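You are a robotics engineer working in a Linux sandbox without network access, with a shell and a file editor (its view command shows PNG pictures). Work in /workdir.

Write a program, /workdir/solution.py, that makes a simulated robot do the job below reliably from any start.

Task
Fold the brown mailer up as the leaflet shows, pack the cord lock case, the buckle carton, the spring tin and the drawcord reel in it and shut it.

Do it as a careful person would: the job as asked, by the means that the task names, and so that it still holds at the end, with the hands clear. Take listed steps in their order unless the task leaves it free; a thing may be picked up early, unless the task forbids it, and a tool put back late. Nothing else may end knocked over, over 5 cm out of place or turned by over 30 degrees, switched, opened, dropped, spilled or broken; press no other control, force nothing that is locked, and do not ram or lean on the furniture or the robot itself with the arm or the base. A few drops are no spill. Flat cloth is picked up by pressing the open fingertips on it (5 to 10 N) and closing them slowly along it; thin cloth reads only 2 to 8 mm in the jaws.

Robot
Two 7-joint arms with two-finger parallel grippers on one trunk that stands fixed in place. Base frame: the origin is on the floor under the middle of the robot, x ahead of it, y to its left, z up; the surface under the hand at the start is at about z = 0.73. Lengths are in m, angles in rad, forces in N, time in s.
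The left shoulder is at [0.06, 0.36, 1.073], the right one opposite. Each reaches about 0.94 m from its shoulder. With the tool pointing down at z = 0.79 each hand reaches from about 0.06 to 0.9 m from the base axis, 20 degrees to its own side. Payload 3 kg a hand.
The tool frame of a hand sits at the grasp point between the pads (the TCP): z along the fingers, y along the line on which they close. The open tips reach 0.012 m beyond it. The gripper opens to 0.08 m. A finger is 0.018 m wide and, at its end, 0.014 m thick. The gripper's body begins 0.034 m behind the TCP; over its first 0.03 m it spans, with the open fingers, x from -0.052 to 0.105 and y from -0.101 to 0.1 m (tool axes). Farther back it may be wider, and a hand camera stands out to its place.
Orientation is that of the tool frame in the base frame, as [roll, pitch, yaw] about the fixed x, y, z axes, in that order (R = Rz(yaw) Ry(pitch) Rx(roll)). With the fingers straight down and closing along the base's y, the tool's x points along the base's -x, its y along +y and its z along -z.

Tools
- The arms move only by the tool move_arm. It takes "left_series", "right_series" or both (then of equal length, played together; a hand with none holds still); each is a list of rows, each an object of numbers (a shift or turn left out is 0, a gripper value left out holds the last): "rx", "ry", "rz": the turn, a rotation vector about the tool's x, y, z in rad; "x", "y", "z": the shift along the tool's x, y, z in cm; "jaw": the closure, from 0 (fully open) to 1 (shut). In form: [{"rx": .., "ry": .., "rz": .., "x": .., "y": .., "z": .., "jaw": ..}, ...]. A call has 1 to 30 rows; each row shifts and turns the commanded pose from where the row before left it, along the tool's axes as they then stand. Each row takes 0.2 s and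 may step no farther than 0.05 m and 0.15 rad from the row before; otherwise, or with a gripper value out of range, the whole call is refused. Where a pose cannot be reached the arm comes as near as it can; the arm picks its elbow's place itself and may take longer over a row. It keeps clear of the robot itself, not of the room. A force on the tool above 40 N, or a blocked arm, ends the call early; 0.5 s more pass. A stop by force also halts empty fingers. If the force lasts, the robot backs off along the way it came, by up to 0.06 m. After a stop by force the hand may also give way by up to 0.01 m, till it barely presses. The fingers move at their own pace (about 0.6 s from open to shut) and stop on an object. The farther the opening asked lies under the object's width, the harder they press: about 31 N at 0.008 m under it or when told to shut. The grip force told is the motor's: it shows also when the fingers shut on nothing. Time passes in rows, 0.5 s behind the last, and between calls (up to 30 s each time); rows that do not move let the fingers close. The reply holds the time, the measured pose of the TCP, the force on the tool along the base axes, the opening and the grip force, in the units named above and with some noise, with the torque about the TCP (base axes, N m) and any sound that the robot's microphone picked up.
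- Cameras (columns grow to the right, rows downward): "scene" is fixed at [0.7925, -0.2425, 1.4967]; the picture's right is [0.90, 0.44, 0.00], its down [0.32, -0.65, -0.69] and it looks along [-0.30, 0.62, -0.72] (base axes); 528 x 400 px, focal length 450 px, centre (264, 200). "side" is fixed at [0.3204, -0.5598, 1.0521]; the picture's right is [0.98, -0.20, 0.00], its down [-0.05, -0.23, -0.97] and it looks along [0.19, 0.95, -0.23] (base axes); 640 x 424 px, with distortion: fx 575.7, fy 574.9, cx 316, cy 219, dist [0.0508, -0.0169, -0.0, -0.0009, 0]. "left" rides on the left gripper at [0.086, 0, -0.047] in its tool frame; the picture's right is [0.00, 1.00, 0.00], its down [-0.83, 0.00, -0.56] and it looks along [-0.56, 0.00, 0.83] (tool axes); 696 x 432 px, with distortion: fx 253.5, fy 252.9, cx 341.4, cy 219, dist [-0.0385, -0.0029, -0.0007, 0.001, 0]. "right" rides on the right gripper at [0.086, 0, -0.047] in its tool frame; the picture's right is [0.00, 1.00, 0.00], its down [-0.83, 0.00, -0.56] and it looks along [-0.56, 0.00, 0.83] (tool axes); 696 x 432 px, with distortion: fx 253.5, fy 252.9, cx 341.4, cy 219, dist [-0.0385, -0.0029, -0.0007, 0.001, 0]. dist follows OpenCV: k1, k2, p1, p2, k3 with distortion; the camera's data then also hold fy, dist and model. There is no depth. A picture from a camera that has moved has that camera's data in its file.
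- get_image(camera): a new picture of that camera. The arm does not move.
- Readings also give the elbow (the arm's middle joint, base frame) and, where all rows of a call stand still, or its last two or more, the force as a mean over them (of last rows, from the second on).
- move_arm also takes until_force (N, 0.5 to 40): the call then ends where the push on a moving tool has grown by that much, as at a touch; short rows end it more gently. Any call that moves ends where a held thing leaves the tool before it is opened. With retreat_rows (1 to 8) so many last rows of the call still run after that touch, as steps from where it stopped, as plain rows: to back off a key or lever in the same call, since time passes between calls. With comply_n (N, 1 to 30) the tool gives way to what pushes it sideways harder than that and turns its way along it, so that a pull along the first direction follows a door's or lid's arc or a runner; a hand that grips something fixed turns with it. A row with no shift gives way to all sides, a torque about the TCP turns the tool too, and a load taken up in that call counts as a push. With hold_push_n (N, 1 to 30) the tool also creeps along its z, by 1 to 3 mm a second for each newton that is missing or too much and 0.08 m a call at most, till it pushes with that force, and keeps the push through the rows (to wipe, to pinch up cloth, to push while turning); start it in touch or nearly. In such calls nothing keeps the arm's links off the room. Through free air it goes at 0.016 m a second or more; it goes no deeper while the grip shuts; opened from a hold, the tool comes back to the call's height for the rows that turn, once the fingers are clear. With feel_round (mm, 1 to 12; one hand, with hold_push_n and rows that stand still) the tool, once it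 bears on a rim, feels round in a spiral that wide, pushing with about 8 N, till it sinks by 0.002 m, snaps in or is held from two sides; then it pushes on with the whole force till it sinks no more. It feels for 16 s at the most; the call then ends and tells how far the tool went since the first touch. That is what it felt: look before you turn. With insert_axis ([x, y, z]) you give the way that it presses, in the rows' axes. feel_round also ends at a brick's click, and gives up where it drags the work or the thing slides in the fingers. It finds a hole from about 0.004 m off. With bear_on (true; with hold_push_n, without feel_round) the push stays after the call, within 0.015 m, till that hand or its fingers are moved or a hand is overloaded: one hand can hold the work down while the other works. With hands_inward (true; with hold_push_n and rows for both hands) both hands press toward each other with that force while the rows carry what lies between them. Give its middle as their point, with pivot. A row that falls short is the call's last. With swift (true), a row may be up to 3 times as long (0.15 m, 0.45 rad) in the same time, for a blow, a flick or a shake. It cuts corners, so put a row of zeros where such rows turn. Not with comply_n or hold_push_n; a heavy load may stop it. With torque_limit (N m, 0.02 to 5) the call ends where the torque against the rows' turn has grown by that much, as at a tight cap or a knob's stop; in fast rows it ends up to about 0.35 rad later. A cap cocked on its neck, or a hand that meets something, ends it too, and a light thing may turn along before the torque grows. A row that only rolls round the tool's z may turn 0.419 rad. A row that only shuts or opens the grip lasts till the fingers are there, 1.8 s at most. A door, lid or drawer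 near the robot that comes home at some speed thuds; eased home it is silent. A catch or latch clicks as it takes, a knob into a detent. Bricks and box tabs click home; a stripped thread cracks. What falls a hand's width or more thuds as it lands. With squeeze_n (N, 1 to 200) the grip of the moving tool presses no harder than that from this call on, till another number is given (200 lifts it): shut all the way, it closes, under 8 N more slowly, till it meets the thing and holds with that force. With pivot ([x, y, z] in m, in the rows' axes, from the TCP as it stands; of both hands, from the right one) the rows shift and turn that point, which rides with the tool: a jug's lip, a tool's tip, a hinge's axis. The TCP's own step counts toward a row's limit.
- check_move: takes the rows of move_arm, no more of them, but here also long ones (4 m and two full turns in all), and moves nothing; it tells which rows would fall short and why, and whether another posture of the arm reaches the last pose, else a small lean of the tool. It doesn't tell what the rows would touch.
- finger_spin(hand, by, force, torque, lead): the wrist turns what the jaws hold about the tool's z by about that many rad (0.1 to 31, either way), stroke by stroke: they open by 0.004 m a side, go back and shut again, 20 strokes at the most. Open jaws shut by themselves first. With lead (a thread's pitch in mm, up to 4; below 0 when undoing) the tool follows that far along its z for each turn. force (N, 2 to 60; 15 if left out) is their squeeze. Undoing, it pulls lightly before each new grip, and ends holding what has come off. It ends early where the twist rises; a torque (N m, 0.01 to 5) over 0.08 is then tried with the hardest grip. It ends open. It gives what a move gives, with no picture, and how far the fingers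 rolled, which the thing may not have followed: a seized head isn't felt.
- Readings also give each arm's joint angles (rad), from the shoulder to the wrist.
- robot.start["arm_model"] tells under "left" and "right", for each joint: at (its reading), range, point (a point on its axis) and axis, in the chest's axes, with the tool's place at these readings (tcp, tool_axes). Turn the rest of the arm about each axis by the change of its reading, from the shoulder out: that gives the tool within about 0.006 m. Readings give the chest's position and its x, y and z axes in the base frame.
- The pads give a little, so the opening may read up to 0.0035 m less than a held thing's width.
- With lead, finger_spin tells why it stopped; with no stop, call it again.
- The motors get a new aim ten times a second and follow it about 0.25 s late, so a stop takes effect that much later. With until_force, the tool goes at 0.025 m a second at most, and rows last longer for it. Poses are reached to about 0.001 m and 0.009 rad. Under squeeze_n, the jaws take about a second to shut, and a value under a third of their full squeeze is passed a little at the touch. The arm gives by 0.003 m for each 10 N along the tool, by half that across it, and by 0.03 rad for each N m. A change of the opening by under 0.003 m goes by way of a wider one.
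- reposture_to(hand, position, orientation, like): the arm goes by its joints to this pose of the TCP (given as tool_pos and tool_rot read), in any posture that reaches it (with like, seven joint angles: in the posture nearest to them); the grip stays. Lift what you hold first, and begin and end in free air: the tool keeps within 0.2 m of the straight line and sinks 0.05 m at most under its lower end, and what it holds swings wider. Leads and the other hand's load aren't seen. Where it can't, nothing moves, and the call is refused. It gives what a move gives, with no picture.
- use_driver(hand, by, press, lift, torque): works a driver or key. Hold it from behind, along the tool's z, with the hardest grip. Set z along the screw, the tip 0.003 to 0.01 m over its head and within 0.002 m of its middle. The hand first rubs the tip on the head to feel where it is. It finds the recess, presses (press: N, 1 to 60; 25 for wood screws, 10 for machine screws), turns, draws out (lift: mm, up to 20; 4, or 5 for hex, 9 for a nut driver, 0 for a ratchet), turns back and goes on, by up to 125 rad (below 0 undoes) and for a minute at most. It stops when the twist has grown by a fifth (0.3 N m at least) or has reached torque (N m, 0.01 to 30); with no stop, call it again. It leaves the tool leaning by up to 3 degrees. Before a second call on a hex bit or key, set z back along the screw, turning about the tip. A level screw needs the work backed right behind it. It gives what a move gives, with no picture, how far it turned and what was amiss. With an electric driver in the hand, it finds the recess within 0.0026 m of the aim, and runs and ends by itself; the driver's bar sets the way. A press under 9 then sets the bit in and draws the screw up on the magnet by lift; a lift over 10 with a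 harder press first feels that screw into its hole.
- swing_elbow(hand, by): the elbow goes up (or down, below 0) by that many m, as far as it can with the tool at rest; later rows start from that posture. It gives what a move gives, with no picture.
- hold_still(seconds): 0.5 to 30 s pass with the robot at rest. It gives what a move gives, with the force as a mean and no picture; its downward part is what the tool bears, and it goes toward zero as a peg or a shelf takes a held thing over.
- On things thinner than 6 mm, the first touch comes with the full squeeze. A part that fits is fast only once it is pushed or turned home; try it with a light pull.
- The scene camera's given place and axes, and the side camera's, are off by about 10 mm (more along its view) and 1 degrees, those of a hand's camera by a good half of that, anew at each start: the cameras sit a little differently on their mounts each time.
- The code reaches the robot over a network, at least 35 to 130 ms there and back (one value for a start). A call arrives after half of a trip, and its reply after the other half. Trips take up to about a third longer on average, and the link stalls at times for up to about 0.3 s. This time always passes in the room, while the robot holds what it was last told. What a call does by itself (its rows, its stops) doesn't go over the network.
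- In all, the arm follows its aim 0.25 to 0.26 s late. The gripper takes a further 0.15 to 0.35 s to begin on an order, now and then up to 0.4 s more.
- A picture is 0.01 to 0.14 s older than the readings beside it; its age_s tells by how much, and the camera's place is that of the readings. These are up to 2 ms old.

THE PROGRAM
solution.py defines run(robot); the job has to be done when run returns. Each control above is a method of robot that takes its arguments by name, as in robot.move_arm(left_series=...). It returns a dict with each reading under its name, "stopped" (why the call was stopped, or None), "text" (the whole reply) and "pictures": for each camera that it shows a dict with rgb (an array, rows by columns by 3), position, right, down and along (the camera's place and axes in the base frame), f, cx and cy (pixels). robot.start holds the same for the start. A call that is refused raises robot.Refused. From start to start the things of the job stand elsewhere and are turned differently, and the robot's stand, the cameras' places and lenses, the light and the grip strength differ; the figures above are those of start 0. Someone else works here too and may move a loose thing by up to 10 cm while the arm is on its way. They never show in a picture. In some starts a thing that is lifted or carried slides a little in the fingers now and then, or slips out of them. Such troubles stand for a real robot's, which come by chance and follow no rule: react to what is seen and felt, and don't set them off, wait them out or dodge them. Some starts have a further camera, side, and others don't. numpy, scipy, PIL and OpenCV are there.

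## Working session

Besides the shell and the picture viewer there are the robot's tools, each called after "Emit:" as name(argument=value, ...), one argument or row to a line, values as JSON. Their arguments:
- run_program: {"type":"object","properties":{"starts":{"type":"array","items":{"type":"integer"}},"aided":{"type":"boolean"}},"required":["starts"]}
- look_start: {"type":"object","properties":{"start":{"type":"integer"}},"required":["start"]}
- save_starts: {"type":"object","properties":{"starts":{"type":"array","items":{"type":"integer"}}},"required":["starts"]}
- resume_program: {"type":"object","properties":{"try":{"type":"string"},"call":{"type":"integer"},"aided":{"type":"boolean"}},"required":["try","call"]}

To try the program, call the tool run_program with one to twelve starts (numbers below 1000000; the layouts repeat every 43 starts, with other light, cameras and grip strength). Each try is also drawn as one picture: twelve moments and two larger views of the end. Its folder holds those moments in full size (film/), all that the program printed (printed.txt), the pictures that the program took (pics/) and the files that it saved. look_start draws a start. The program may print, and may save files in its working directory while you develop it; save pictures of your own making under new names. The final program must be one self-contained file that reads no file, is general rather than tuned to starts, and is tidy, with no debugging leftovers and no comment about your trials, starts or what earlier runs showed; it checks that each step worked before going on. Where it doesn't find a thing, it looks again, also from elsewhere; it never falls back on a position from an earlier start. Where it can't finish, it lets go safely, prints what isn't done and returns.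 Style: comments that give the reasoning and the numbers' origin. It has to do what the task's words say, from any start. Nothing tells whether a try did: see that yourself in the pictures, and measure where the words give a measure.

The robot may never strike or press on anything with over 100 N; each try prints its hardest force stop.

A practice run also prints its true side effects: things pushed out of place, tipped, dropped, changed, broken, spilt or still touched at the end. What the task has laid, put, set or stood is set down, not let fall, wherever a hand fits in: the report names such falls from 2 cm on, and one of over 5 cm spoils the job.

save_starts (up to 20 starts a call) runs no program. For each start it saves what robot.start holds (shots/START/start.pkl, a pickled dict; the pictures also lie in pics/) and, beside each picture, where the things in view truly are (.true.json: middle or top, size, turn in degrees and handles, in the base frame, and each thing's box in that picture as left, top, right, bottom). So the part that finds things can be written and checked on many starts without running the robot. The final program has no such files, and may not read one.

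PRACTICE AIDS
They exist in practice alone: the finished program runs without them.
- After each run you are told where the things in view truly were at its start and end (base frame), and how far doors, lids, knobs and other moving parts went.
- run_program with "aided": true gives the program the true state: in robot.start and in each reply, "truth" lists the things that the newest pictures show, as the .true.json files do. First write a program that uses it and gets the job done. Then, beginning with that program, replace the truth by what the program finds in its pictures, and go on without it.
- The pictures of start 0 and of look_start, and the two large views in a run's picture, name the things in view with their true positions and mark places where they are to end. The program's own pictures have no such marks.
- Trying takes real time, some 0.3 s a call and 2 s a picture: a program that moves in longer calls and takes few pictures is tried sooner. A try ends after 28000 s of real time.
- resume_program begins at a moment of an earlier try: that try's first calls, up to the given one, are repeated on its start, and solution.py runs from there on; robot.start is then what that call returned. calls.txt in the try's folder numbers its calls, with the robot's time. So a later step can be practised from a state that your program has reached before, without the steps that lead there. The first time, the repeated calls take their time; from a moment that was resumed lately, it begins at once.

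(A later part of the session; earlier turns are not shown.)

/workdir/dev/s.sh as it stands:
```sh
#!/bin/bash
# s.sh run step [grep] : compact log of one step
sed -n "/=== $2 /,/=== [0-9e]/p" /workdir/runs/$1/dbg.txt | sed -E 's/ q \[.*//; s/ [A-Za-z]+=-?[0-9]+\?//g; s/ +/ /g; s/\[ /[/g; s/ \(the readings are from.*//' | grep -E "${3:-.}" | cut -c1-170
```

```bash
cd /workdir; sed -n 1,400p src/g_fold.py
```

```text
# ---------------------------------------------------------------- raising the front and back walls
# A crease springs back: bent to an angle, it comes to rest at about 0.6 of what that angle has over 14 degrees.
# So whatever has to stay up by itself is bent well beyond its place. Waypoints are in the mailer's frame.

def turned_round(way):
    """The same waypoints with the camera on the other side of the fingers."""
    return [(w[0], w[1] @ np.diag([-1.0, -1.0, 1.0]), *w[2:]) for w in way]


def variants():
    """The ways of doing a thing from either side, with the camera either way round."""
    return [lambda way, side=side, turn=turn: turn(on_side(side, way)) for side in (1, -1) for turn in (list, turned_round)]


# The corners of the shut fingertips' end, in the tool frame.
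TIP_CORNERS = np.array([(x, y, TIP) for x in (-9, 9) for y in (-13.5, 13.5)])


def wedge(turn, roll, tilt, y, z):
    """The shut fingertips before the front wall, with their foremost corner at y and their lowest at z."""
    R = rot(X, tilt) @ rot(Y, roll) @ rot(Z, turn) @ down(-Y)
    corners = TIP_CORNERS @ R.T
    return vec(35, y - corners[:, 1].max(), z - corners[:, 2].min()), R, 0


def under_front(angle, reach):
    """The leaning fingertips' foremost corner on the front wall's outside, at this reach from its crease."""
    return wedge(0, 0, 25, -55.5 - reach * cos(angle) - HALF_CARD * sin(angle), reach * sin(angle) - 7.6)


WRIGGLE = [wedge(*w) for w in ((-8, 5, 3, -109.5, 0), (-8, 11, 5, -109, 0), (0, 11, 6, -109, 0), (8, 11, 7, -108.5, 0),
                               (8, 8, 15, -107.5, 0), (8, 4, 24, -105, 0), (4, 0, 25, -102, 3))]


def lift_edge(bot, hand, variant):
    """The fingertips are too blunt to slip under card that lies flat. So one is pressed against the edge (at
    y = -113) and carries it up by friction as the hand rolls; the hand then swivels the other in below it."""
    bot.go(hand, variant([wedge(-8, 0, 2, -121, 4)]), step=8)
    bot.go(hand, variant([wedge(-8, 0, 2, -120, 0)] * 2 + [wedge(-8, 0, 2, -109.5, 0)]), step=2, again=0)
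    # Where the edge is as seen, it holds the hand back by 3 mm; the rest is what the look was off by.
    off = 0
    while off < 6 and bot.short(hand)[1] + 3 > 1.2:
        bot.shift(hand, 2 * Y, step=2, again=0)
        off += 2
    off += bot.short(hand)[1] + 3
    bot.go(hand, variant([moved(w, y=off) for w in WRIGGLE]), step=1.5, turn=0.035, again=0)
    # The edge may stay caught on the fingertips' corner. So it is only lifted till it will rest 30 mm high.
    bot.go(hand, variant([under_front(a, np.interp(a, [20, 35, 65], [49, 48, 52])) for a in range(20, 66, 5)]), step=6)
    bot.go(hand, variant([under_front(*p) for p in ((45, 52), (25, 54), (18, 70))]), step=12)


def raise_front(bot):
    """One hand holds the blank down; the other works its fingertips under the front wall and pushes it over."""
    rest = bot.state.get('front', 0)
    if rest > 44:
        return
    push = [under_front(14, 68)] + [under_front(a, 42) for a in range(22, 108, 5)]
    work = [wedge(-8, 0, 2, -124, 20), *WRIGGLE, push[8], push[-1], under_front(30, 85)]
    # The holding fingertips touch at z = 18, behind the rising wall. Out of line with the push, they let the blank swivel.
    holds = [(abs(x - 35) / 14, [(vec(x, y, z), lean(away, tilt) @ down(camera * away), 78) for z in (50, 23, 14)])
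             for x, y, away in ((35, 40, Y), (35, 72, X), (35, 72, -X), (0, 40, Y), (75, 72, X), (-5, 72, -X), (-40, 72, -X), (-75, 72, -X))
             for tilt, camera in ((25, 1), (25, -1), (38, -1))]
    options = []
    for worker in OTHER:
        bot.set_frame(worker, bot.state)
        options += [(*bot.plan(worker, variant(work)), worker, variant) for variant in variants()]
    least, best = UNREACHABLE, None
    for q, cost, worker, variant in sorted(options, key=lambda option: option[1]):
        for swivel, hold in holds:
            if cost + swivel < least:
                swept = bot.arm[worker].balls(q)
                total = cost + swivel + bot.plan(OTHER[worker], variant(hold), None, swept)[1]
                if total < least:
                    least, best = total, (worker, variant, variant(hold), swept)
    if not best:
        raise Trouble('the front wall is out of reach')
    worker, variant, hold, swept = best
    holder = OTHER[worker]
    bot.approach(holder, hold, swept)
    bot.holding[holder] = 'base'
    bot.go(holder, hold[1:2], step=15)
    bot.go(holder, hold[2:], step=4)
    bot.press(holder, 28)
    # Leaning, it has pushed the blank along; drawn back a little, it is ready to take the other hand's push.
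    bot.shift(holder, -1.5 * Y)
    bot.approach(worker, variant(work))
    bot.expect({'front': max(rest, 20)})
    if rest < 22:
        lift_edge(bot, worker, variant)
    bot.go(worker, variant(push), step=7)
    bot.wait(3)
    bot.go(worker, variant(push[:1:-3] + work[-1:]), step=15)
    bot.rise(worker)
    bot.check(worker, {'front': (55, 44, 80)})
    bot.park(worker)
    bot.release(holder)
    bot.rise(holder)


def front_grip(angle, lift=0, opening=None, up=50, x=63, tilt=25):
    """The jaws on the front wall, which stands at this angle; the hand leans outward along the wall."""
    Q = rot(X, 90 - angle)
    return vec(x, -55.5, HALF_CARD + lift) + Q @ Z * up, Q @ lean(X, tilt) @ down(X), opening


def rocked(state, way):
    """Waypoints on the front wall, where the lid's weight has rocked the base up about the back crease."""
    Q, hinge = rot(X, -state.get('base', 0)), vec(0, 55.5, HALF_CARD)
    return [(hinge + Q @ (p - hinge), Q @ R, opening) for p, R, opening in way]


def pinch(bot, hand, way, kind, leave_room=None):
    """Comes in along the way's first two waypoints and shuts the jaws on the card."""
    bot.approach(hand, way, leave_room)
    bot.holding[hand] = kind
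    bot.go(hand, way[1:2], step=15)
    bot.grip(hand, 0)
    still_pinched(bot, hand)


def still_pinched(bot, hand):
    if not 1.5 < bot.width(hand) < 8:
        raise Trouble(f'the {hand} hand has no hold of the {bot.holding[hand]}')


def carry_places(start, goal, step=20):
    """The places that the blank passes, turning about its middle (y = 80), which goes straight."""
    def middle(place):
        return vec(place['x'] - 80 * sin(place['yaw']), place['y'] + 80 * cos(place['yaw']))

    turn = wrap(goal['yaw'] - start['yaw'])
    places = []
    for share in np.linspace(0, 1, 2 + int(max(distance(start, goal), 4 * abs(turn)) / step)):
        (x, y), yaw = middle(start) + share * (middle(goal) - middle(start)), start['yaw'] + share * turn
        places.append({'x': x + 80 * sin(yaw), 'y': y - 80 * cos(yaw), 'yaw': yaw})
    return places


def bring(bot, goal):
    """Carries the mailer to the goal by its front wall, in two goes where one arm cannot turn it so far."""
    def way_of(hand, variant, tilt, places):
        angle = max(64, bot.state['front'])
        # Lifted by 45 mm it clears what lies about; the tuck's end trails on the table.
        grips = variant([front_grip(a, lift, w, up, 58, tilt) for a, lift, w, up in
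                         ((angle, 0, 44, 95), (angle, 0, 44, 49), (max(angle, 70), 45, 0, 49), (max(angle, 70), 0, 0, 49))])
        way = rocked(bot.state, grips[:2])
        for place, grip in [(place, grips[2]) for place in places] + [(places[-1], grips[3])]:
            R = rot(Z, place['yaw'])
            way.append(bot.to_frame(hand, (vec(place['x'], place['y'], TABLE) + R @ grip[0], R @ grip[1])))
        return way

    for _ in range(3):
        if near(bot.state, goal, bot.leeway, 0.3 * bot.leeway):
            return
        for hand in OTHER:
            bot.release(hand)
            bot.set_frame(hand, bot.state)
        whole = carry_places(bot.state, goal, 60)
        options = []
        for penalty, places in ((0, whole), (8, whole[:len(whole) // 2 + 1])):
            options += [(bot.plan(hand, way_of(hand, variant, tilt, places))[1] + penalty, hand, variant, tilt, places)
                        for hand in OTHER for variant in variants() for tilt in (0, 25)]
            cost, *best = min(options, key=lambda option: option[0])
            if cost < 8:
                break
        hand, places = best[0], best[-1]
        pinch(bot, hand, way_of(*best), 'front wall')
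        way = way_of(*best)
        bot.go(hand, way[2:-1], step=20, turn=0.1)
        bot.go(hand, way[-1:], step=12)
        bot.expect(places[-1])
        bot.release(hand)
        bot.rise(hand)
        bot.look([hand], {'front': 15})
    if not near(bot.state, goal, 20, 6):
        raise Trouble('the mailer is not at the place of work')


def tip_up_base(bot):
    """The back wall has no free edge to get under. So the lid is held down and the base is swung up about the
    back crease by the front wall; laid down again, it leaves the lid standing off the table."""
    def grip(angle, opening=None, up=48):
        return front_grip(angle, 0, opening, up, 55, 0)

    def tipped(angle):
        # The front wall leans back meanwhile, so that the hand can stay nearly upright.
        return moved(grip(angle + np.interp(angle, [0, 25, 65], [72, 50, 30])), y=111 * (1 - cos(angle)), z=111 * sin(angle))

    if bot.state.get('back', 0) > 12 and bot.state['front'] > 60:
        return
    bring(bot, bot.first_place)
    angle = max(64, bot.state['front'])
    hold = [(vec(*p), lean(-X, 25) @ down(-X), 70) for p in
            ((-64, 165, 40), (-64, 165, 22), (-64, 165, 12), (-64, 165, 32), (-194, 165, 82), (-194, 125, 182))]
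    work = rocked(bot.state, [grip(angle, 44, 95), grip(angle)]) + [tipped(25), tipped(50), tipped(65), grip(125)]
    bot.set_frame('right', bot.state)
    bot.approach('left', hold, bot.sweep('right', work))
    bot.holding['left'] = 'lid'
    bot.go('left', hold[1:2])
    bot.go('left', hold[2:3] * 2, step=4)
    pinch(bot, 'right', work, 'front wall')
    bot.expect({'base': 14, 'back': 14, 'lid': 5})
    bot.go('right', [tipped(a) for a in [*range(0, 65, 5), *range(65, 29, -5)]], step=12)
    bot.go('left', hold[3:])
    del bot.holding['left']
    bot.go('right', [tipped(a) for a in range(25, -1, -5)], step=12)
    still_pinched(bot, 'right')
    bot.go('right', [grip(a) for a in [*range(79, 126, 7), 125]])
    bot.wait(4)
    bot.go('right', [grip(a) for a in range(121, 71, -7)])
    bot.release('right')
    bot.rise('right')
    bot.check('right', {'front': (70, 60, 85), 'back': (18, 10, 40), 'base': (16, -5, 40)})


def raise_back(bot):
    """The left hand's fingers get under the tuck's end and push lid and back wall over; the right holds a flap down."""
    def push(angle, reach, tilt, up=0):
        """The fingers' side, `up` mm from their end, at this reach from the back crease."""
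        point = vec(np.interp(angle, [70, 110], [40, -45]), 55.5 + reach * cos(angle), reach * sin(angle))
        return touching(point, lean(Y, tilt) @ down(-Y), (9, 0, TIP - up), 0)

    def under_tuck(angle):
        # The tuck's end (217 mm out) is let slide down the fingers: friction then helps to lift it and cannot jam it.
        return push(angle, 217, np.interp(angle, [20, 60], [15, 33]), np.interp(angle - rest, [0, 8, 40], [30, 22, 15]))

    if bot.state['back'] > 65:
        return
    bring(bot, bot.first_place)
    # The holding hand stands clear of the wing's sweep, and upright, so that its camera passes over low things.
    hold = [(vec(188, 0, z), down(X), 80) for z in (55, 19, 12)]
    bot.approach('right', hold)
    bot.holding['right'] = 'flap'
    bot.go('right', hold[1:2], step=12)
    bot.go('right', hold[2:], step=4)
    bot.press('right', 22)
    bot.expect({'base': 0})
    rest = bot.state['back'] + 0.73 * bot.state.get('lid', 0)
    under = [moved(under_tuck(rest), y=20, z=40), moved(under_tuck(rest), y=10)] + [under_tuck(a) for a in np.arange(rest + 8, 62, 8)]
    # Pushed there, the lid's crease bears 0.7 of the back crease's load and bends by 10 degrees without giving. Nearer
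    # in it would bear less, but on the way the fingertips catch in the tuck's crease (166 mm out) and buckle the lid.
    over = [push(a, np.interp(a, [70, 80], [195, 188]), np.interp(a, [120, 140], [35, 25])) for a in (*range(70, 131, 10), 139)]
    bot.approach('left', under + over)
    bot.go('left', under[1:] + over[:-1], step=20)
    bot.go('left', over[-1:], step=8)
    bot.wait(12)
    bot.expect({'back': 74})
    bot.go('left', over[::-1] + [push(55, 215, 20)], step=30)
    bot.rise('left')
    bot.release('right')
    bot.rise('right')
    bot.check('right', {'back': (76, 65, 90), 'lid': (4, -8, 14)})


# ---------------------------------------------------------------- ears and side walls
# Waypoints are written for the right side and mirrored for the left.

def lid_grip(hand, angle, lift=0, opening=None, out=0, bend=0):
    """The jaws on the lid's upper corner, the back wall standing at this angle."""
    Q, way_in = rot(X, angle + bend), unit([-1, -1, 0])
    crease = vec(0, 55.5, HALF_CARD + lift) + rot(X, angle) @ Y * 58
    return on_side(SIDE[hand], [(crease + Q @ (vec(74, 99.5, 0) - out * way_in), Q @ axes(way_in, -Z), opening)])[0]


def hold_lid(bot, hand):
    """Takes the lid's corner, where the hand is out of the other's way, slides the mailer to the place of work
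    and presses it down."""
    if bot.holding.get(hand) == 'lid':
        return
    if not near(bot.state, bot.place, 200, 15):
        bring(bot, bot.place)
    angle, bend = bot.state['back'], bot.state.get('lid', 0)
    bot.set_frame(hand, bot.state)
    way = [lid_grip(hand, angle, 0, 60, 70, bend), lid_grip(hand, angle, bend=bend)]
    shift = rot(Z, -bot.state['yaw']) @ vec(bot.place['x'] - bot.state['x'], bot.place['y'] - bot.state['y'], 0)
    pinch(bot, hand, way + [moved(lid_grip(hand, *p), *shift) for p in ((92, 0), (70, 85))], 'lid')
    if not near(bot.state, bot.place, 0.75 * bot.leeway, 0.2 * bot.leeway):
        bot.release(OTHER[hand])
        bot.set_frame(hand, bot.place)
        bot.go(hand, [lid_grip(hand, angle, 2, bend=bend)], step=15, turn=0.05)
        bot.expect(bot.place)
    bot.go(hand, [lid_grip(hand, angle, -4, bend=bend)], step=2)
    bot.go(hand, [lid_grip(hand, 82, -4)], step=6)
    bot.expect({'back': 82, 'lid': 0})


def back_ear_start(angle):
    """The rear finger's pad behind the back ear; the open jaws then reach round it."""
    out = rot(Z, -0.6 * max(angle, 0)) @ X
    opening = np.interp(angle, [10, 50], [44, 26])
    point = vec(90, 59, 32) + rot(Z, -angle) @ vec(35, HALF_CARD, 0)
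    return touching(point, lean(out, 22) @ down(out), (-9, -opening / 2, TIP), opening)


def back_ear_push(angle):
    """The inner finger of the open hand against the back ear, 38 mm from its crease."""
    along, normal = rot(Z, -angle) @ X, rot(Z, -angle) @ Y
    # The middle of the fingertip keeps this far from the card's middle.
    away = HALF_CARD + 7.5 * abs(normal[0]) + 9 * abs(normal[1])
    # While the outer finger is far out, it keeps above the things that stand beside the work (40 mm high).
    crease = vec(90, 59, np.interp(angle, [48, 88], [48, 30]))
    return touching(crease + 38 * along + away * normal, lean(-Y, 15) @ down(-Y), (0, 47.5, TIP), 80)


def fold_back_ear(bot, hand):
    """Bends the ear to 145 degrees, so that it rests at 73. The wing above it leaves no room for a pinch."""
    start, push = back_ear_start, back_ear_push
    parts = [([moved(start(-12), 45, 0, 30), moved(start(-12), 24, 0, 9), start(-12)], 45),
             ([start(a) for a in range(0, 81, 10)], 10),
             ([start(a) for a in (60, 40, 20)] + [moved(start(20), 40, -10, 10), moved(start(20), 60, -20, 60),
                                                  moved(push(28), 35, -10, 32), moved(push(28), 30)], 45),
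             ([push(a) for a in range(28, 149, 10)], 10),
             ([push(a) for a in range(138, 57, -20)] + [moved(push(58), 20, 0, 4), moved(push(58), 20, -10, 35)], 45)]
    bot.approach(hand, on_side(SIDE[hand], [w for way, _ in parts for w in way[::2]]))
    for way, step in parts:
        bot.go(hand, on_side(SIDE[hand], way), step=step)


def fold_front_ear(bot, hand):
    """Pinches the ear and turns it about its crease. A push would tip the front wall in and dig the ear into the flap."""
    def grip(angle, opening=None):
        turn = rot(X, 6) @ rot(Z, angle)  # the front wall is kept at 84 degrees, so that the ear rises as it turns
        return vec(90, -55.5, HALF_CARD) + turn @ vec(35, 0, 36), turn @ down(X), opening

    def way(turn):
        rest = bot.state.get(f'{hand} front ear', 0)
        astride = moved(grip(rest, 40), y=4 - 38 * cos(bot.state['front']))
        return turn(on_side(SIDE[hand], [moved(astride, z=55), astride]
                            + [grip(a) for a in [*np.arange(rest, 142, 8), 142, 142, *range(134, 77, -8)]]
                            + [grip(76, 24)] * 3 + [moved(grip(76), z=55)]))

    bot.set_frame(hand, bot.state)
    turn = min((list, turned_round), key=lambda turn: bot.plan(hand, way(turn)[::3], bot.balls(OTHER[hand]))[1])
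    pinch(bot, hand, way(turn), 'front ear')
    bot.go(hand, way(turn)[2:])
    del bot.holding[hand]


def fold_ears(bot, hand):
    for ear, fold in ((f'{hand} back ear', fold_back_ear), (f'{hand} front ear', fold_front_ear)):
        if ear not in bot.settled:
            fold(bot, hand)
            bot.rise(hand)
            bot.check(hand, {ear: (73, 55, 180)})
            bot.settle({ear: 73})


def flap_ramp(angle, tilt, y=-28):
    """The side of the shut fingers, 22 mm from their end, under the tip of the side flap (122 mm long)."""
    tip = vec(93.4, y, HALF_CARD) + rot(Y, -angle) @ vec(122, 0, -HALF_CARD)
    return touching(tip, lean(X, tilt) @ down(X), (-9, 0, TIP - 22), 0)


def flap_peg(x, z, tilt, turn, y):
    """The shut fingertips with their innermost corner at x and z."""
    R = lean(X, tilt) @ down(rot(Z, -turn) @ X)
    corner = min(TIP_CORNERS @ R.T, key=lambda corner: corner[0])
    return vec(x - corner[0], y, z - corner[2]), R, 0


def raise_flap(bot, hand):
    """The other hand lifts the mailer by 85 mm; this one gets under the side flap, which rises on it as the
    mailer comes down again, and pushes it upright."""
    def holder_at(lift):
        # Aloft, the back wall is let lean back, or the base would hang down.
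        return lid_grip(holder, np.interp(lift, [0, 40], [78, 70]), lift)

    holder, side = OTHER[hand], SIDE[hand]
    lifts = vec(85, 80, 73, 65, 55, 45, 35, 25, 15, 7, 0, -3.5)
    heights = np.maximum(0, 0.92 * lifts)
    ramp = [moved(flap_ramp(np.degrees(np.arcsin((heights[0] - z) / 122)), 29, -15), 3, 0, z) for z in heights]
    under = [moved(ramp[0], 28, 0, 40), moved(ramp[0], 28), ramp[0]]
    up = [flap_ramp(a, 35) for a in (44, 50, 56)] + [flap_peg(95 + 98 * cos(a), HALF_CARD + 98 * sin(a), 35, 0, -28)
                                                    for a in range(64, 95, 6)]
    bot.approach(hand, on_side(side, [moved(under[0], z=30)] + under + ramp[::3] + up[::2]))
    bot.go(holder, [holder_at(z) for z in (3, 20, 85)], step=20, turn=0.1)
    bot.go(hand, on_side(side, under), step=18)
    bot.together({holder: [holder_at(z) for z in lifts], hand: on_side(side, ramp)}, step=12)
    bot.go(hand, on_side(side, up), step=12)
    bot.wait(2)
    bot.go(hand, on_side(side, up[::-2] + [moved(up[0], 30)]), step=30)
    bot.rise(hand)
    bot.check(hand, {f'{hand} outer wall': (46, 30, 70)})
    still_pinched(bot, holder)


def prepare_side(bot, hand):
    """Folds in the ears of this hand's side, and leaves the side flap resting half raised."""
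    holder = OTHER[hand]
    if bot.state.get(f'{hand} outer wall', 0) > 28:
        return
    hold_lid(bot, holder)
    fold_ears(bot, hand)
    raise_flap(bot, hand)
    # If the lid has slid in the jaws, it is taken anew for the next step.
    if np.abs(bot.to_frame(holder, (vec(bot.state['x'], bot.state['y'], TABLE), np.eye(3)))[0]).max() > 5:
        bot.release(holder)
```

```bash
cd /workdir; dev/s.sh 075_start113 2 | head -50; echo; sed -n '/=== 2 /,/=== 3/p' runs/075_start134/dbg.txt | sed -E 's/ [A-Za-z]+=-?[0-9]+\?//g; s/ +/ /g' | cut -c1-200 | head -40
```

```text
[36] === 2 raising the front wall t=62 real 42
[37] swing r cost 1.1 [0.5 0.5 0.3 1.8 -0.2 0.9 -1.2] 
[38] LOOK r 0.89 err(-1.4,-0.2) -0.3 
[39] approach:998 r [-35 40 50] e [-0.1 0.3 -0.2] F [-0.1 0.9 -0.6] w 80.1 | M(1,0,1) y0 t0
[40] raise_front:1456 r [-35 40 23] e [0.3 0.1 0.4] F [-0.3 -0.1 1.3] w 80.1 | M(1,0,1) y0 t0
[41] raise_front:1457 r [-35 40 14] e [-0.1 -0.1 3.8] F [2.7 0.5 7.9] w 80.1 | M(1,-1,1) y0 t0
[42] press:764 r [-35 40 9] e [-0.5 -0.2 8.7] F [6.7 -0.3 17.1] w 80.1 | M(1,-1,1) y0 t0
[43] press:764 r [-35 40 6] e [-0.7 -0.2 11.9] F [9. -0.8 24. ] w 80.1 | M(0,-0,1) y0 t0
[44] raise_front:1460 r [-35 38 6] e [-0.7 1.3 11.9] F [7.9 2.4 24. ] w 80.1 | M(0,-0,1) y0 t0
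[45] swing l cost 15.9 [0.7 -0.3 -0.5 2.8 -0.2 0.6 -0.4] 
[46] LOOK l 1.00 err(0.4,0.5) -0.4 
[47] approach:998 l [-35 -135 33] e [1.6 0.4 -0.2] F [1.1 0.2 0.5] w 0.0 | M(-0,-0,1) y0 t0
[48] lift_edge:1413 l [-35 -132 17] e [0.1 -1.1 0.2] F [-0.9 0.3 -0.1] w 0.0 | M(-0,-0,1) y0 t0
[49] lift_edge:1414 l [-35 -121 13] e [-0.4 -3.7 0.3] F [-0.8 -9. 3.6] w 0.0 | M(-0,-0,1) y0 t0
[50] NOTE ['the left forearm leant on something, up to 50 N', 'hardest press of base, trunk or arm so far: 36 N']
[50] STOP stopped in row 28 (left hand): the arm was blocked (forearm on something outside); the commanded pose is now the measured one
[50] lift_edge:1421 l [-35 -125 16] e [0. 0. 0.] F [1.6 -1.2 0.7] w 0.0 | M(-0,3,1) y0 t0
raising the front wall: stopped in row 28 (left hand): the arm was blocked (forearm on something outside); the commanded pose is now the measured one
[51] NOTE ['the left forearm leant on something, up to 21 N', 'hardest press of base, trunk or arm so far: 36 N']
[51] STOP stopped in row 1 (left hand): the arm was blocked (forearm on something outside); the commanded pose is now the measured one
[51] release:1016 l [-36 -125 17] e [0. 0. 0.] F [-0.3 -0.6 0.7] w 43.0 | M(-0,3,1) y0 t0
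[52] NOTE ['the left forearm leant on something, up to 7 N', 'hardest press of base, trunk or arm so far: 36 N']
[52] release:1016 r [-37 66 88] e [0.8 -0.7 -0.5] F [-0.2 0.7 -0.4] w 80.1 | M(-0,3,1) y0 t0
[53] NOTE ['hardest press of base, trunk or arm so far: 36 N']
[53] let_go:1033 r [-37 66 200] e [-0.5 -0.9 -0.3] F [0.1 -0.1 -0.3] w 80.1 | M(-0,3,1) y0 t0
[54] swing:878 l [-170 -63 200] e [-1.3 -1.7 0.3] F [0. 0. 0.4] w 50.3 | M(-44,-24,1) y-57 t0
[55] swing l cost 0.3 [0.2 -0.3 -0.1 2.5 -0. 1. -1.4] 
[56] swing r cost 0.4 [0.6 -0.2 -0.1 2.3 -0. 1. -1. ] 
[58] LOOK lr 1.00 err(-0.3,0.9) -0.2 F2(+1)
[59] swing r cost 1.0 [0.5 0.5 0.3 1.8 -0.2 0.9 -1.2] 
[60] LOOK r 0.98 err(-1.6,0.3) -0.1 
[61] approach:998 r [-35 40 50] e [-0.4 -0.1 -0.8] F [-0.7 -0.5 -0.8] w 80.1 | M(2,-0,1) y0 t0
[62] raise_front:1456 r [-35 40 23] e [0.3 -1. 0. ] F [-0.6 0.3 0.5] w 80.1 | M(2,-0,1) y0 t0
[63] raise_front:1457 r [-35 40 14] e [-0.2 -0.6 3.9] F [2.2 1. 6.2] w 80.0 | M(1,0,1) y0 t0
[64] press:764 r [-35 40 9] e [-0.2 -0.6 8.7] F [5.9 -0.3 17.4] w 80.0 | M(1,0,1) y0 t0
[65] press:764 r [-35 40 6] e [-0.3 -0.6 11.8] F [9. 0.1 24.6] w 80.0 | M(1,0,1) y0 t0
[66] raise_front:1460 r [-35 38 6] e [-0.3 0.9 11.8] F [10.1 3. 24.6] w 80.0 | M(1,0,1) y0 t0
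[67] swing l cost 15.7 [0.7 -0.3 -0.5 2.8 -0.2 0.6 -0.4] 
[68] LOOK l 1.00 err(0.1,0.5) -0.1 
[69] approach:998 l [-35 -135 33] e [0.2 1.4 0.5] F [0.1 0.1 0.4] w 0.0 | M(-0,-1,1) y0 t0
[70] lift_edge:1413 l [-35 -132 17] e [0.4 0.5 0.6] F [-0.4 -0.3 0.3] w 0.0 | M(-0,-1,1) y0 t0
[71] STOP stopped in row 8 (left hand): the force on the tool passed its limit at 40 N
[71] lift_edge:1414 l [-35 -128 13] e [0. 0. 0.] F [-0.1 0.6 -0.2] w 6.3 | M(-0,-1,1) y0 t0
raising the front wall: stopped in row 8 (left hand): the force on the tool passed its limit at 40 N
[72] release:1016 l [-35 -130 88] e [-1.5 0.3 -1.5] F [0.6 -0.5 -0.4] w 49.9 | M(-0,-1,1) y0 t0
[73] let_go:1033 l [-35 -130 200] e [-2.6 -2.2 -1.6] F [-0. 0.1 -0.6] w 49.9 | M(-1,0,1) y0 t0
[74] release:1016 r [-36 64 87] e [0.7 -0.2 -0.8] F [0.9 -0.7 0. ] w 80.1 | M(-0,1,1) y0 t0
[75] let_go:1033 r [-36 64 200] e [0.3 0.6 -0.2] F [1.4 -1.1 0.5] w 80.1 | M(-0,1,1) y0 t0
[76] swing l cost 0.3 [0.2 -0.3 -0.1 2.5 -0. 1. -1.4] 
[77] swing r cost 0.4 [0.6 -0.2 -0.1 2.3 -0. 1. -1. ] 

[36] === 2 raising the front wall t=60 real 43
[37] swing r cost 3.5 [-0.2 0.8 1.2 1.9 -0.8 1. -2.2] 
[38] LOOK r 0.94 err(-0.6,0.9) 0.5 
[39] approach:998 r [35 40 50] e [ 0.5 -1.6 0.1] F [ 0.2 0.3 -1. ] w 80.0 | M(1,-1,1) y-0 t0 q [ 0.17 1.25 0.91 1.27 -0.55 1.59 -2.45]
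[40] raise_front:1456 r [35 40 23] e [ 0.3 -1.2 0.3] F [ 0. 0.1 -0.2] w 80.0 | M(1,-1,2) y-0 t0 q [ 0.19 1.3 0.89 1.24 -0.57 1.56 -2.46]
[41] raise_front:1457 r [35 40 14] e [-0.5 1.6 4.6] F [ 0.9 -4.5 10.8] w 80.0 | M(-1,2,2) y-0 t0 q [ 0.19 1.29 0.88 1.26 -0.58 1.52 -2.46]
[42] press:764 r [35 40 9] e [-0.8 2.3 9. ] F [ 2.8 -6.9 23. ] w 80.0 | M(-1,2,1) y-0 t0 q [ 0.19 1.29 0.88 1.26 -0.58 1.51 -2.46]
[43] press:764 r [35 40 7] e [-0.8 2.3 10.5] F [ 3.2 -7.9 26.1] w 80.0 | M(-1,2,1) y-0 t0 q [ 0.19 1.29 0.88 1.26 -0.58 1.51 -2.46]
[44] raise_front:1460 r [35 38 7] e [-0.8 3.8 10.5] F [ 0.7 -3. 24. ] w 80.0 | M(-1,2,1) y-0 t0 q [ 0.19 1.29 0.88 1.26 -0.58 1.51 -2.46]
[46] NOTE ['the right forearm leant on something, up to 75 N']
[46] STOP stopped (right hand): the arm was blocked (hand on something outside); the commanded pose is now the measured one
[46] swing FAILED left 9.021456061267127 [[ 0.8 -0.3 -0.1 2.5 -0. 1. -1.8]]
raising the front wall: stopped (right hand): the arm was blocked (hand on something outside); the commanded pose is now the measured one
[47] NOTE ['the right forearm leant on something, up to 6 N']
[47] STOP stopped in row 7 (left hand): the arm was blocked (arm near the other arm); the commanded pose is now the measured one
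[47] release:1016 r [34 65 57] e [0. 0. 0.] F [-0.3 0.6 -0.1] w 80.0 | M(0,4,2) y-0 t0 q [ 0.15 1.39 1.09 1.13 -0.75 1.69 -2.41]
[48] NOTE ['right hand out of reach, approached as far as the arm can: row 2 (row 2: the arm would meet the other arm; short by 0.02 m and 0.122 rad)']
[48] swing:878 r [492 103 100] e [0. 0. 0.] F [ 1. -0.2 0.8] w 80.0 | M(423,110,2) y-68 t0 q [ 0.07 1.52 1.39 1.14 -0.99 1.86 -2.29]
[49] give_way:784 l [ 34 -200 316] e [-0.5 -1.9 1.1] F [-0.1 0.1 -0.6] w 55.6 | M(20,-67,2) y22 t0 q [ 0.84 -0.61 0.02 2.72 0.01 1.03 -1.71]
[50] NOTE ['right hand out of reach, approached as far as the arm can: row 5 (row 5: the arm would meet the other arm; short by 0.007 m and 0.052 rad)']
[50] swing:878 r [493 102 200] e [ 0.3 -1.4 -8. ] F [-0.8 -1.1 0.1] w 80.0 | M(423,110,2) y-68 t0 q [-0.25 1.23 1.46 1.76 -1.21 1.43 -2.07]
[51] swing r cost 1.6 [-0.2 0.1 0.2 1.8 -0. 1.3 -0. ] 
[52] swing l cost 0.3 [ 0.1 -0.3 -0.1 2.5 -0. 1. -1.5] 
[53] swing r cost 0.2 [ 0.6 -0.1 0. 2.2 0. 1. -1. ] 
[55] LOOK lr 1.00 err(-0.1,0.4) 0.6 
[56] swing l cost 1.3 [ 0.4 -0.1 0.1 2.6 0. 0.6 -2.3] 
[57] LOOK l 0.94 err(0.9,0.0) 0.6 
[58] approach:998 l [-35 40 50] e [ 0.1 -0.7 -0.4] F [0. 0.3 0.4] w 77.6 | M(-1,0,2) y-1 t0 q [ 0.23 0.51 0.1 2.21 0.45 0.99 -2.77]
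[59] raise_front:1456 l [-35 40 23] e [ 0.7 -0.8 0.2] F [ 0.4 -0.1 0.3] w 77.6 | M(-2,0,2) y-1 t0 q [ 0.23 0.57 0.11 2.2 0.46 0.95 -2.79]
[60] raise_front:1457 l [-35 40 14] e [ 1.3 -0.3 4.2] F [-0.4 -5.8 14. ] w 77.6 | M(-1,1,2) y0 t0 q [ 0.24 0.58 0.11 2.21 0.46 0.9 -2.78]
[61] press:764 l [-35 40 10] e [ 1.3 -0.3 8.1] F [ -3.4 -10.4 26.9] w 77.6 | M(-1,2,1) y0 t0 q [ 0.24 0.58 0.11 2.21 0.46 0.9 -2.78]
[62] raise_front:1460 l [-35 38 10] e [1.3 1.2 8.1] F [-2. -6.7 24.4] w 77.6 | M(-1,2,1) y0 t0 q [ 0.24 0.58 0.11 2.21 0.46 0.9 -2.78]
[64] swing r cost 14.5 [-0.3 0.5 1.4 2.3 -0.6 0.8 -2.1] 
[65] LOOK r 0.99 err(-0.4,-0.1) -0.4 
[66] approach:998 r [ -35 -135 33] e [-0.5 0.4 -1.4] F [-0.1 0. 0.4] w 0.0 | M(0,0,1) y0 t0 q [ 0.22 0.74 0.78 2.25 -1.1 0.57 -1.81]
[67] lift_edge:1413 r [ -35 -132 17] e [-0.1 0.3 0.2] F [-0.4 -0.4 0.2] w 0.0 | M(0,0,1) y0 t0 q [ 0.25 0.77 0.74 2.23 -1.14 0.56 -1.79]
[68] lift_edge:1414 r [ -35 -121 13] e [-0.5 -2.8 0. ] F [ 0.7 -8.2 3.8] w 0.0 | M(0,0,1) y-1 t0 q [ 0.25 0.79 0.73 2.2 -1.13 0.57 -1.81]
[70] lift_edge:1421 r [ -35 -116 18] e [-1.8 -5.4 -1.8] F [ 0.9 -11.1 -1.2] w 0.0 | F=8 M(1,3,2) y-1 t1 q [ 0.51 0.66 0.53 2.25 -1.77 0.52 -0.9 ]
[71] lift_edge:1423 r [-35 -92 54] e [-0.8 -1.4 -1.1] F [-2.3 -4.1 -0.6] w 0.0 | F=58 M(0,5,2) y-1 t0 q [ 0.47 0.58 0.54 2.24 -1.63 0.48 -1.13]
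[72] lift_edge:1424 r [ -35 -136 29] e [-0.2 -0.1 -1. ] F [-0.8 0.1 0.5] w 0.0 | F=26 M(0,5,1) y-1 t0 q [ 0.52 0.6 0.53 2.3 -1.75 0.51 -0.95]
```

```bash
cd /workdir; cat dev/w1.py dev/w2.py; sed -n '/^class Room/,/^def /p' src/c_find.py src/b_see.py
```

```text
from relook import *
np.set_printoptions(precision=0,suppress=True,linewidth=220)
L=pickle.load(open('/workdir/runs/074_start121/log.pkl','rb')); s=L['model']; a=Arm(s['arm_model']['left'],s['chest position'],s['chest axes']); room=L['marks'][1]['room']
for q in ([.2,-.5,-.5,2.7,.4,1.4,0],[.21,-.51,-.48,2.55,.34,1.54,.07],[0,-.5,0,2.7,0,1,0]):
    c,r=a.balls(np.array([q],float)); print(q,room['wall']); print(room['wall']-c[0,:,1]-r); print(c[0,5:17].T)
import glob,pickle,sys,os
exec(''.join(open(f).read() for f in sorted(glob.glob('/workdir/src/[a-z]_*.py'))))
np.set_printoptions(precision=2,suppress=True,linewidth=220)
L=pickle.load(open('/workdir/runs/074_start121/log.pkl','rb')); t=[t for t in L['taken'] if t['n']==330][0]; k=[k for k in L['looks'] if k['n']==326][0]
class R:
    start={**t['reply'],**L['model'],'right_joint angles':[-0.1,-1,0,2.8,0,1.4,-0.1]}
    def reposture_to(s,**kw): print(kw); raise SystemExit
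bot=Bot(R()); m=L['marks'][9]; room=Room.__new__(Room); room.__dict__=m['room']; m['room']=room; [m.pop(x) for x in('T','n','aim')]; bot.__dict__.update(m); bot.expect(k['got']); bot.items['spring tin']=dict(x=461,y=309,yaw=0)
bot.clear_for=lambda *a:None
d=bot.detour
def det(hand,goal,others):
    r=d(hand,goal,others); print(bot.joints(hand),r); a=bot.arm[hand]
    q=np.vstack([passed(x[None],y[None])[0] for x,y in zip(np.vstack([bot.joints(hand),r]),r)])[::3]
    print(np.c_[q,a.forward(q)[0],bot.room.clearance(some(a.balls(q),UPPER_ARM,FINGERS))]); return r
bot.detour=det
put_in(bot,'spring tin',33,-4)
class Room:
    """What bounds the free table: its front edge, the wall on the left and the leaflet at the back."""

    XS, YS = np.arange(150, 1050, 2.0), np.arange(-450, 850, 2.0)

    def __init__(self, shots, blank):
        xs, ys = self.XS, self.YS
        # The floor is darker than the table. The robot's stand is darker still, so the edge is the farthest clear step.
        steps = self.all_along(np.hstack([s[:, np.abs(ys - blank['y']) < 350] for s in self.slopes(shots, 0)]))
        steps *= xs < blank['x']
        self.edge = float(xs[(steps >= min(0.025, steps.max())) & (steps >= np.roll(steps, 1))].max())
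        # The wall throws a dark seam some 22 mm before its face.
        steps = self.all_along(np.vstack([-s[np.abs(xs - self.edge - 200) < 180] for s in self.slopes(shots, 1)]).T)
        self.wall = float(ys[np.argmax(steps * (ys > blank['y'] + 250))]) + 22
        self.feet = self.leaflet_foot(shots, blank)
        # The leaflet is 265 mm high and leans back by 0.6 of its height.
        self.leaflet = np.array([(x + 0.6 * z + 15, y, TABLE + z) for x, y in zip(self.feet[::20], ys[::20])
                                 if x < xs[-1] for z in range(25, 266, 40)]).reshape(-1, 3)

    def slopes(self, shots, axis):
        """Each shot's change of brightness along the axis; NaN where there is card or no view."""
        for shot in shots:
            light, seen = shot.from_above(shot.light, self.XS, self.YS)
            bare = seen & (shot.from_above(shot.brown, self.XS, self.YS)[0] < 0.5)
            bare = cv2.erode(np.uint8(bare), np.ones((9, 9))) > 0
            yield np.where(bare, np.gradient(blur(light, 1.5), axis=axis), np.nan)

    @staticmethod
    def all_along(values):
        """Each row's median, or 0 where too little of the row was seen."""
        counted = np.isfinite(values).sum(1) > 40
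        typical = np.zeros(len(values))
        typical[counted] = np.nanmedian(values[counted], axis=1)
        return typical

    def leaflet_foot(self, shots, blank):
        """For each y, where the leaflet stands: 30 mm before the nearest of its brown drawings."""
        xs, ys = self.XS, self.YS
        drawn = np.zeros((len(xs), len(ys)), bool)
        for shot in shots:
            brown, seen = shot.from_above(shot.brown * (shot.rosy > 0.05), xs, ys)
            patches = np.uint8(seen & (brown > 0.7) & ~shot.on_mailer(blank, xs, ys, 0, 15))
            drawn |= cv2.morphologyEx(patches, cv2.MORPH_OPEN, np.ones((13, 13))) > 0
        drawn &= (xs[:, None] > self.edge + 370) & (ys > self.wall - 720) & (ys < self.wall - 30)
        nearest = np.float32(np.where(drawn.any(0), xs[drawn.argmax(0)] - 30, xs[-1]))
        # The sheet goes on between the drawings and 50 mm beyond them; to the right stands another like it.
        feet = cv2.erode(nearest[None], np.ones((1, 51)))[0]
        right = ys < self.wall - 560
        feet[right] = np.minimum(feet[right], feet[~right][:75].min())
        return feet

    def foot(self, y):
        return np.interp(y, self.YS, self.feet)

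    def on_table(self, x, y, margin):
        return (x > self.edge + margin) & (x < self.foot(y) - margin) & (y < self.wall - margin)

    def clearance(self, balls):
        """The least distance to the wall or the leaflet, for each set of balls."""
        centres, radii = balls
        least = (self.wall - centres[:, :, 1] - radii).min(1)
        return np.minimum(least, gap(balls, (self.leaflet, vec(15)))) if len(self.leaflet) else least


# ---------------------------------------------------------------- seeing

CORNERS, EDGE_POINTS = panel_points(), panel_points(spacing=5)
PANEL_ENDS = np.cumsum([len(corners) for corners in CORNERS.values()])[:-1]


def sample(image, uv):
```

```bash
cd /workdir; ls runs/075_start113 runs/075_start113/film; ls runs/075_start113/pics | head -30; sed -n 44,56p runs/075_start113/calls.txt | cut -c1-250; sed -n '/=== 2 /,/=== 3/p' runs/075_start113/dbg.txt | grep -E "lift_edge|swing|approach" | sed -E 's/ [A-Za-z]+=-?[0-9]+\?//g; s/ +/ /g; s/ e \[.* q/ q/' | cut -c1-200
```

```text
runs/075_start113:
calls.txt
dbg.txt
film
film.png
log.pkl
pics
printed.txt
solution.py

runs/075_start113/film:
00_0s.png
01_45s.png
02_68s.png
03_106s.png
04_150s.png
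05_193s.png
06_270s.png
07_341s.png
08_479s.png
09_654s.png
10_727s.png
11_845s.png
000_left.json
000_left.png
000_right.json
000_right.png
000_scene.json
000_scene.png
000_side.json
000_side.png
001_left.json
001_left.png
002_right.json
002_right.png
005_right.json
005_right.png
007_right.json
007_right.png
010_right.json
010_right.png
012_left.json
012_left.png
015_left.json
015_left.png
017_left.json
017_left.png
021_left.json
021_left.png
035_left.json
035_left.png
048_right.json
048_right.png
44 74.8 s move_arm
45 78.8 s reposture_to
46 78.9 s get_image
47 80.9 s move_arm
48 82.0 s move_arm
49 84.6 s move_arm
50 91.0 s move_arm
51 91.7 s move_arm
52 93.6 s move_arm
53 95.2 s move_arm
54 97.0 s move_arm
55 99.0 s reposture_to
56 101.0 s reposture_to
[37] swing r cost 1.1 [ 0.5 0.5 0.3 1.8 -0.2 0.9 -1.2] 
[39] approach:998 r [-35 40 50] q [ 0.23 0.85 0.55 1.81 0.05 0.54 -1.58]
[45] swing l cost 15.9 [ 0.7 -0.3 -0.5 2.8 -0.2 0.6 -0.4] 
[47] approach:998 l [ -35 -135 33] q [ 0.5 0.34 -0.08 2.73 0.7 0.06 -1.14]
[48] lift_edge:1413 l [ -35 -132 17] q [ 0.4 0.4 0.02 2.7 0.75 0.02 -1.2 ]
[49] lift_edge:1414 l [ -35 -121 13] q [ 0.43 0.42 -0. 2.67 0.74 0.03 -1.17]
[50] lift_edge:1421 l [ -35 -125 16] q [-0.79 0.81 1.04 2.64 1.18 -0.36 -2.31]
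[54] swing:878 l [-170 -63 200] q [-0.37 -0.33 0.71 2.77 0.35 0.66 -1.13]
[55] swing l cost 0.3 [ 0.2 -0.3 -0.1 2.5 -0. 1. -1.4] 
[56] swing r cost 0.4 [ 0.6 -0.2 -0.1 2.3 -0. 1. -1. ] 
[59] swing r cost 1.0 [ 0.5 0.5 0.3 1.8 -0.2 0.9 -1.2] 
[61] approach:998 r [-35 40 50] q [ 0.23 0.86 0.55 1.8 0.06 0.55 -1.59]
[67] swing l cost 15.7 [ 0.7 -0.3 -0.5 2.8 -0.2 0.6 -0.4] 
[69] approach:998 l [ -35 -135 33] q [ 0.52 0.34 -0.1 2.71 0.7 0.07 -1.13]
[70] lift_edge:1413 l [ -35 -132 17] q [ 0.44 0.4 -0.01 2.69 0.75 0.03 -1.17]
[71] lift_edge:1414 l [ -35 -128 13] q [ 0.45 0.42 -0.01 2.67 0.75 0.03 -1.17]
[76] swing l cost 0.3 [ 0.2 -0.3 -0.1 2.5 -0. 1. -1.4] 
[77] swing r cost 0.4 [ 0.6 -0.2 -0.1 2.3 -0. 1. -1. ] 
[80] swing r cost 1.0 [ 0.5 0.5 0.3 1.8 -0.2 0.9 -1.2] 
[82] approach:998 r [-35 40 50] q [ 0.22 0.85 0.56 1.81 0.05 0.55 -1.59]
[89] swing l cost 15.6 [ 0.7 -0.3 -0.5 2.8 -0.2 0.6 -0.4] 
[91] approach:998 l [ -35 -135 33] q [ 0.52 0.34 -0.11 2.71 0.68 0.09 -1.12]
[92] lift_edge:1413 l [ -35 -132 17] q [ 0.45 0.41 -0.03 2.68 0.73 0.04 -1.16]
[93] lift_edge:1414 l [ -35 -121 13] q [ 0.48 0.42 -0.04 2.66 0.72 0.05 -1.14]
[95] lift_edge:1421 l [ -35 -117 18] q [-0.15 0.47 0.44 2.48 2.25 0.13 -3.08]
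[96] lift_edge:1423 l [-35 -92 54] q [-0.29 0.43 0.66 2.47 2.13 0.03 -2.85]
[97] lift_edge:1424 l [ -35 -136 29] q [-0.26 0.43 0.52 2.53 2.21 0.13 -3.01]
[103] swing l cost 0.2 [-0.3 -0.9 0. 2.7 0. 1.3 -0.3] 
```

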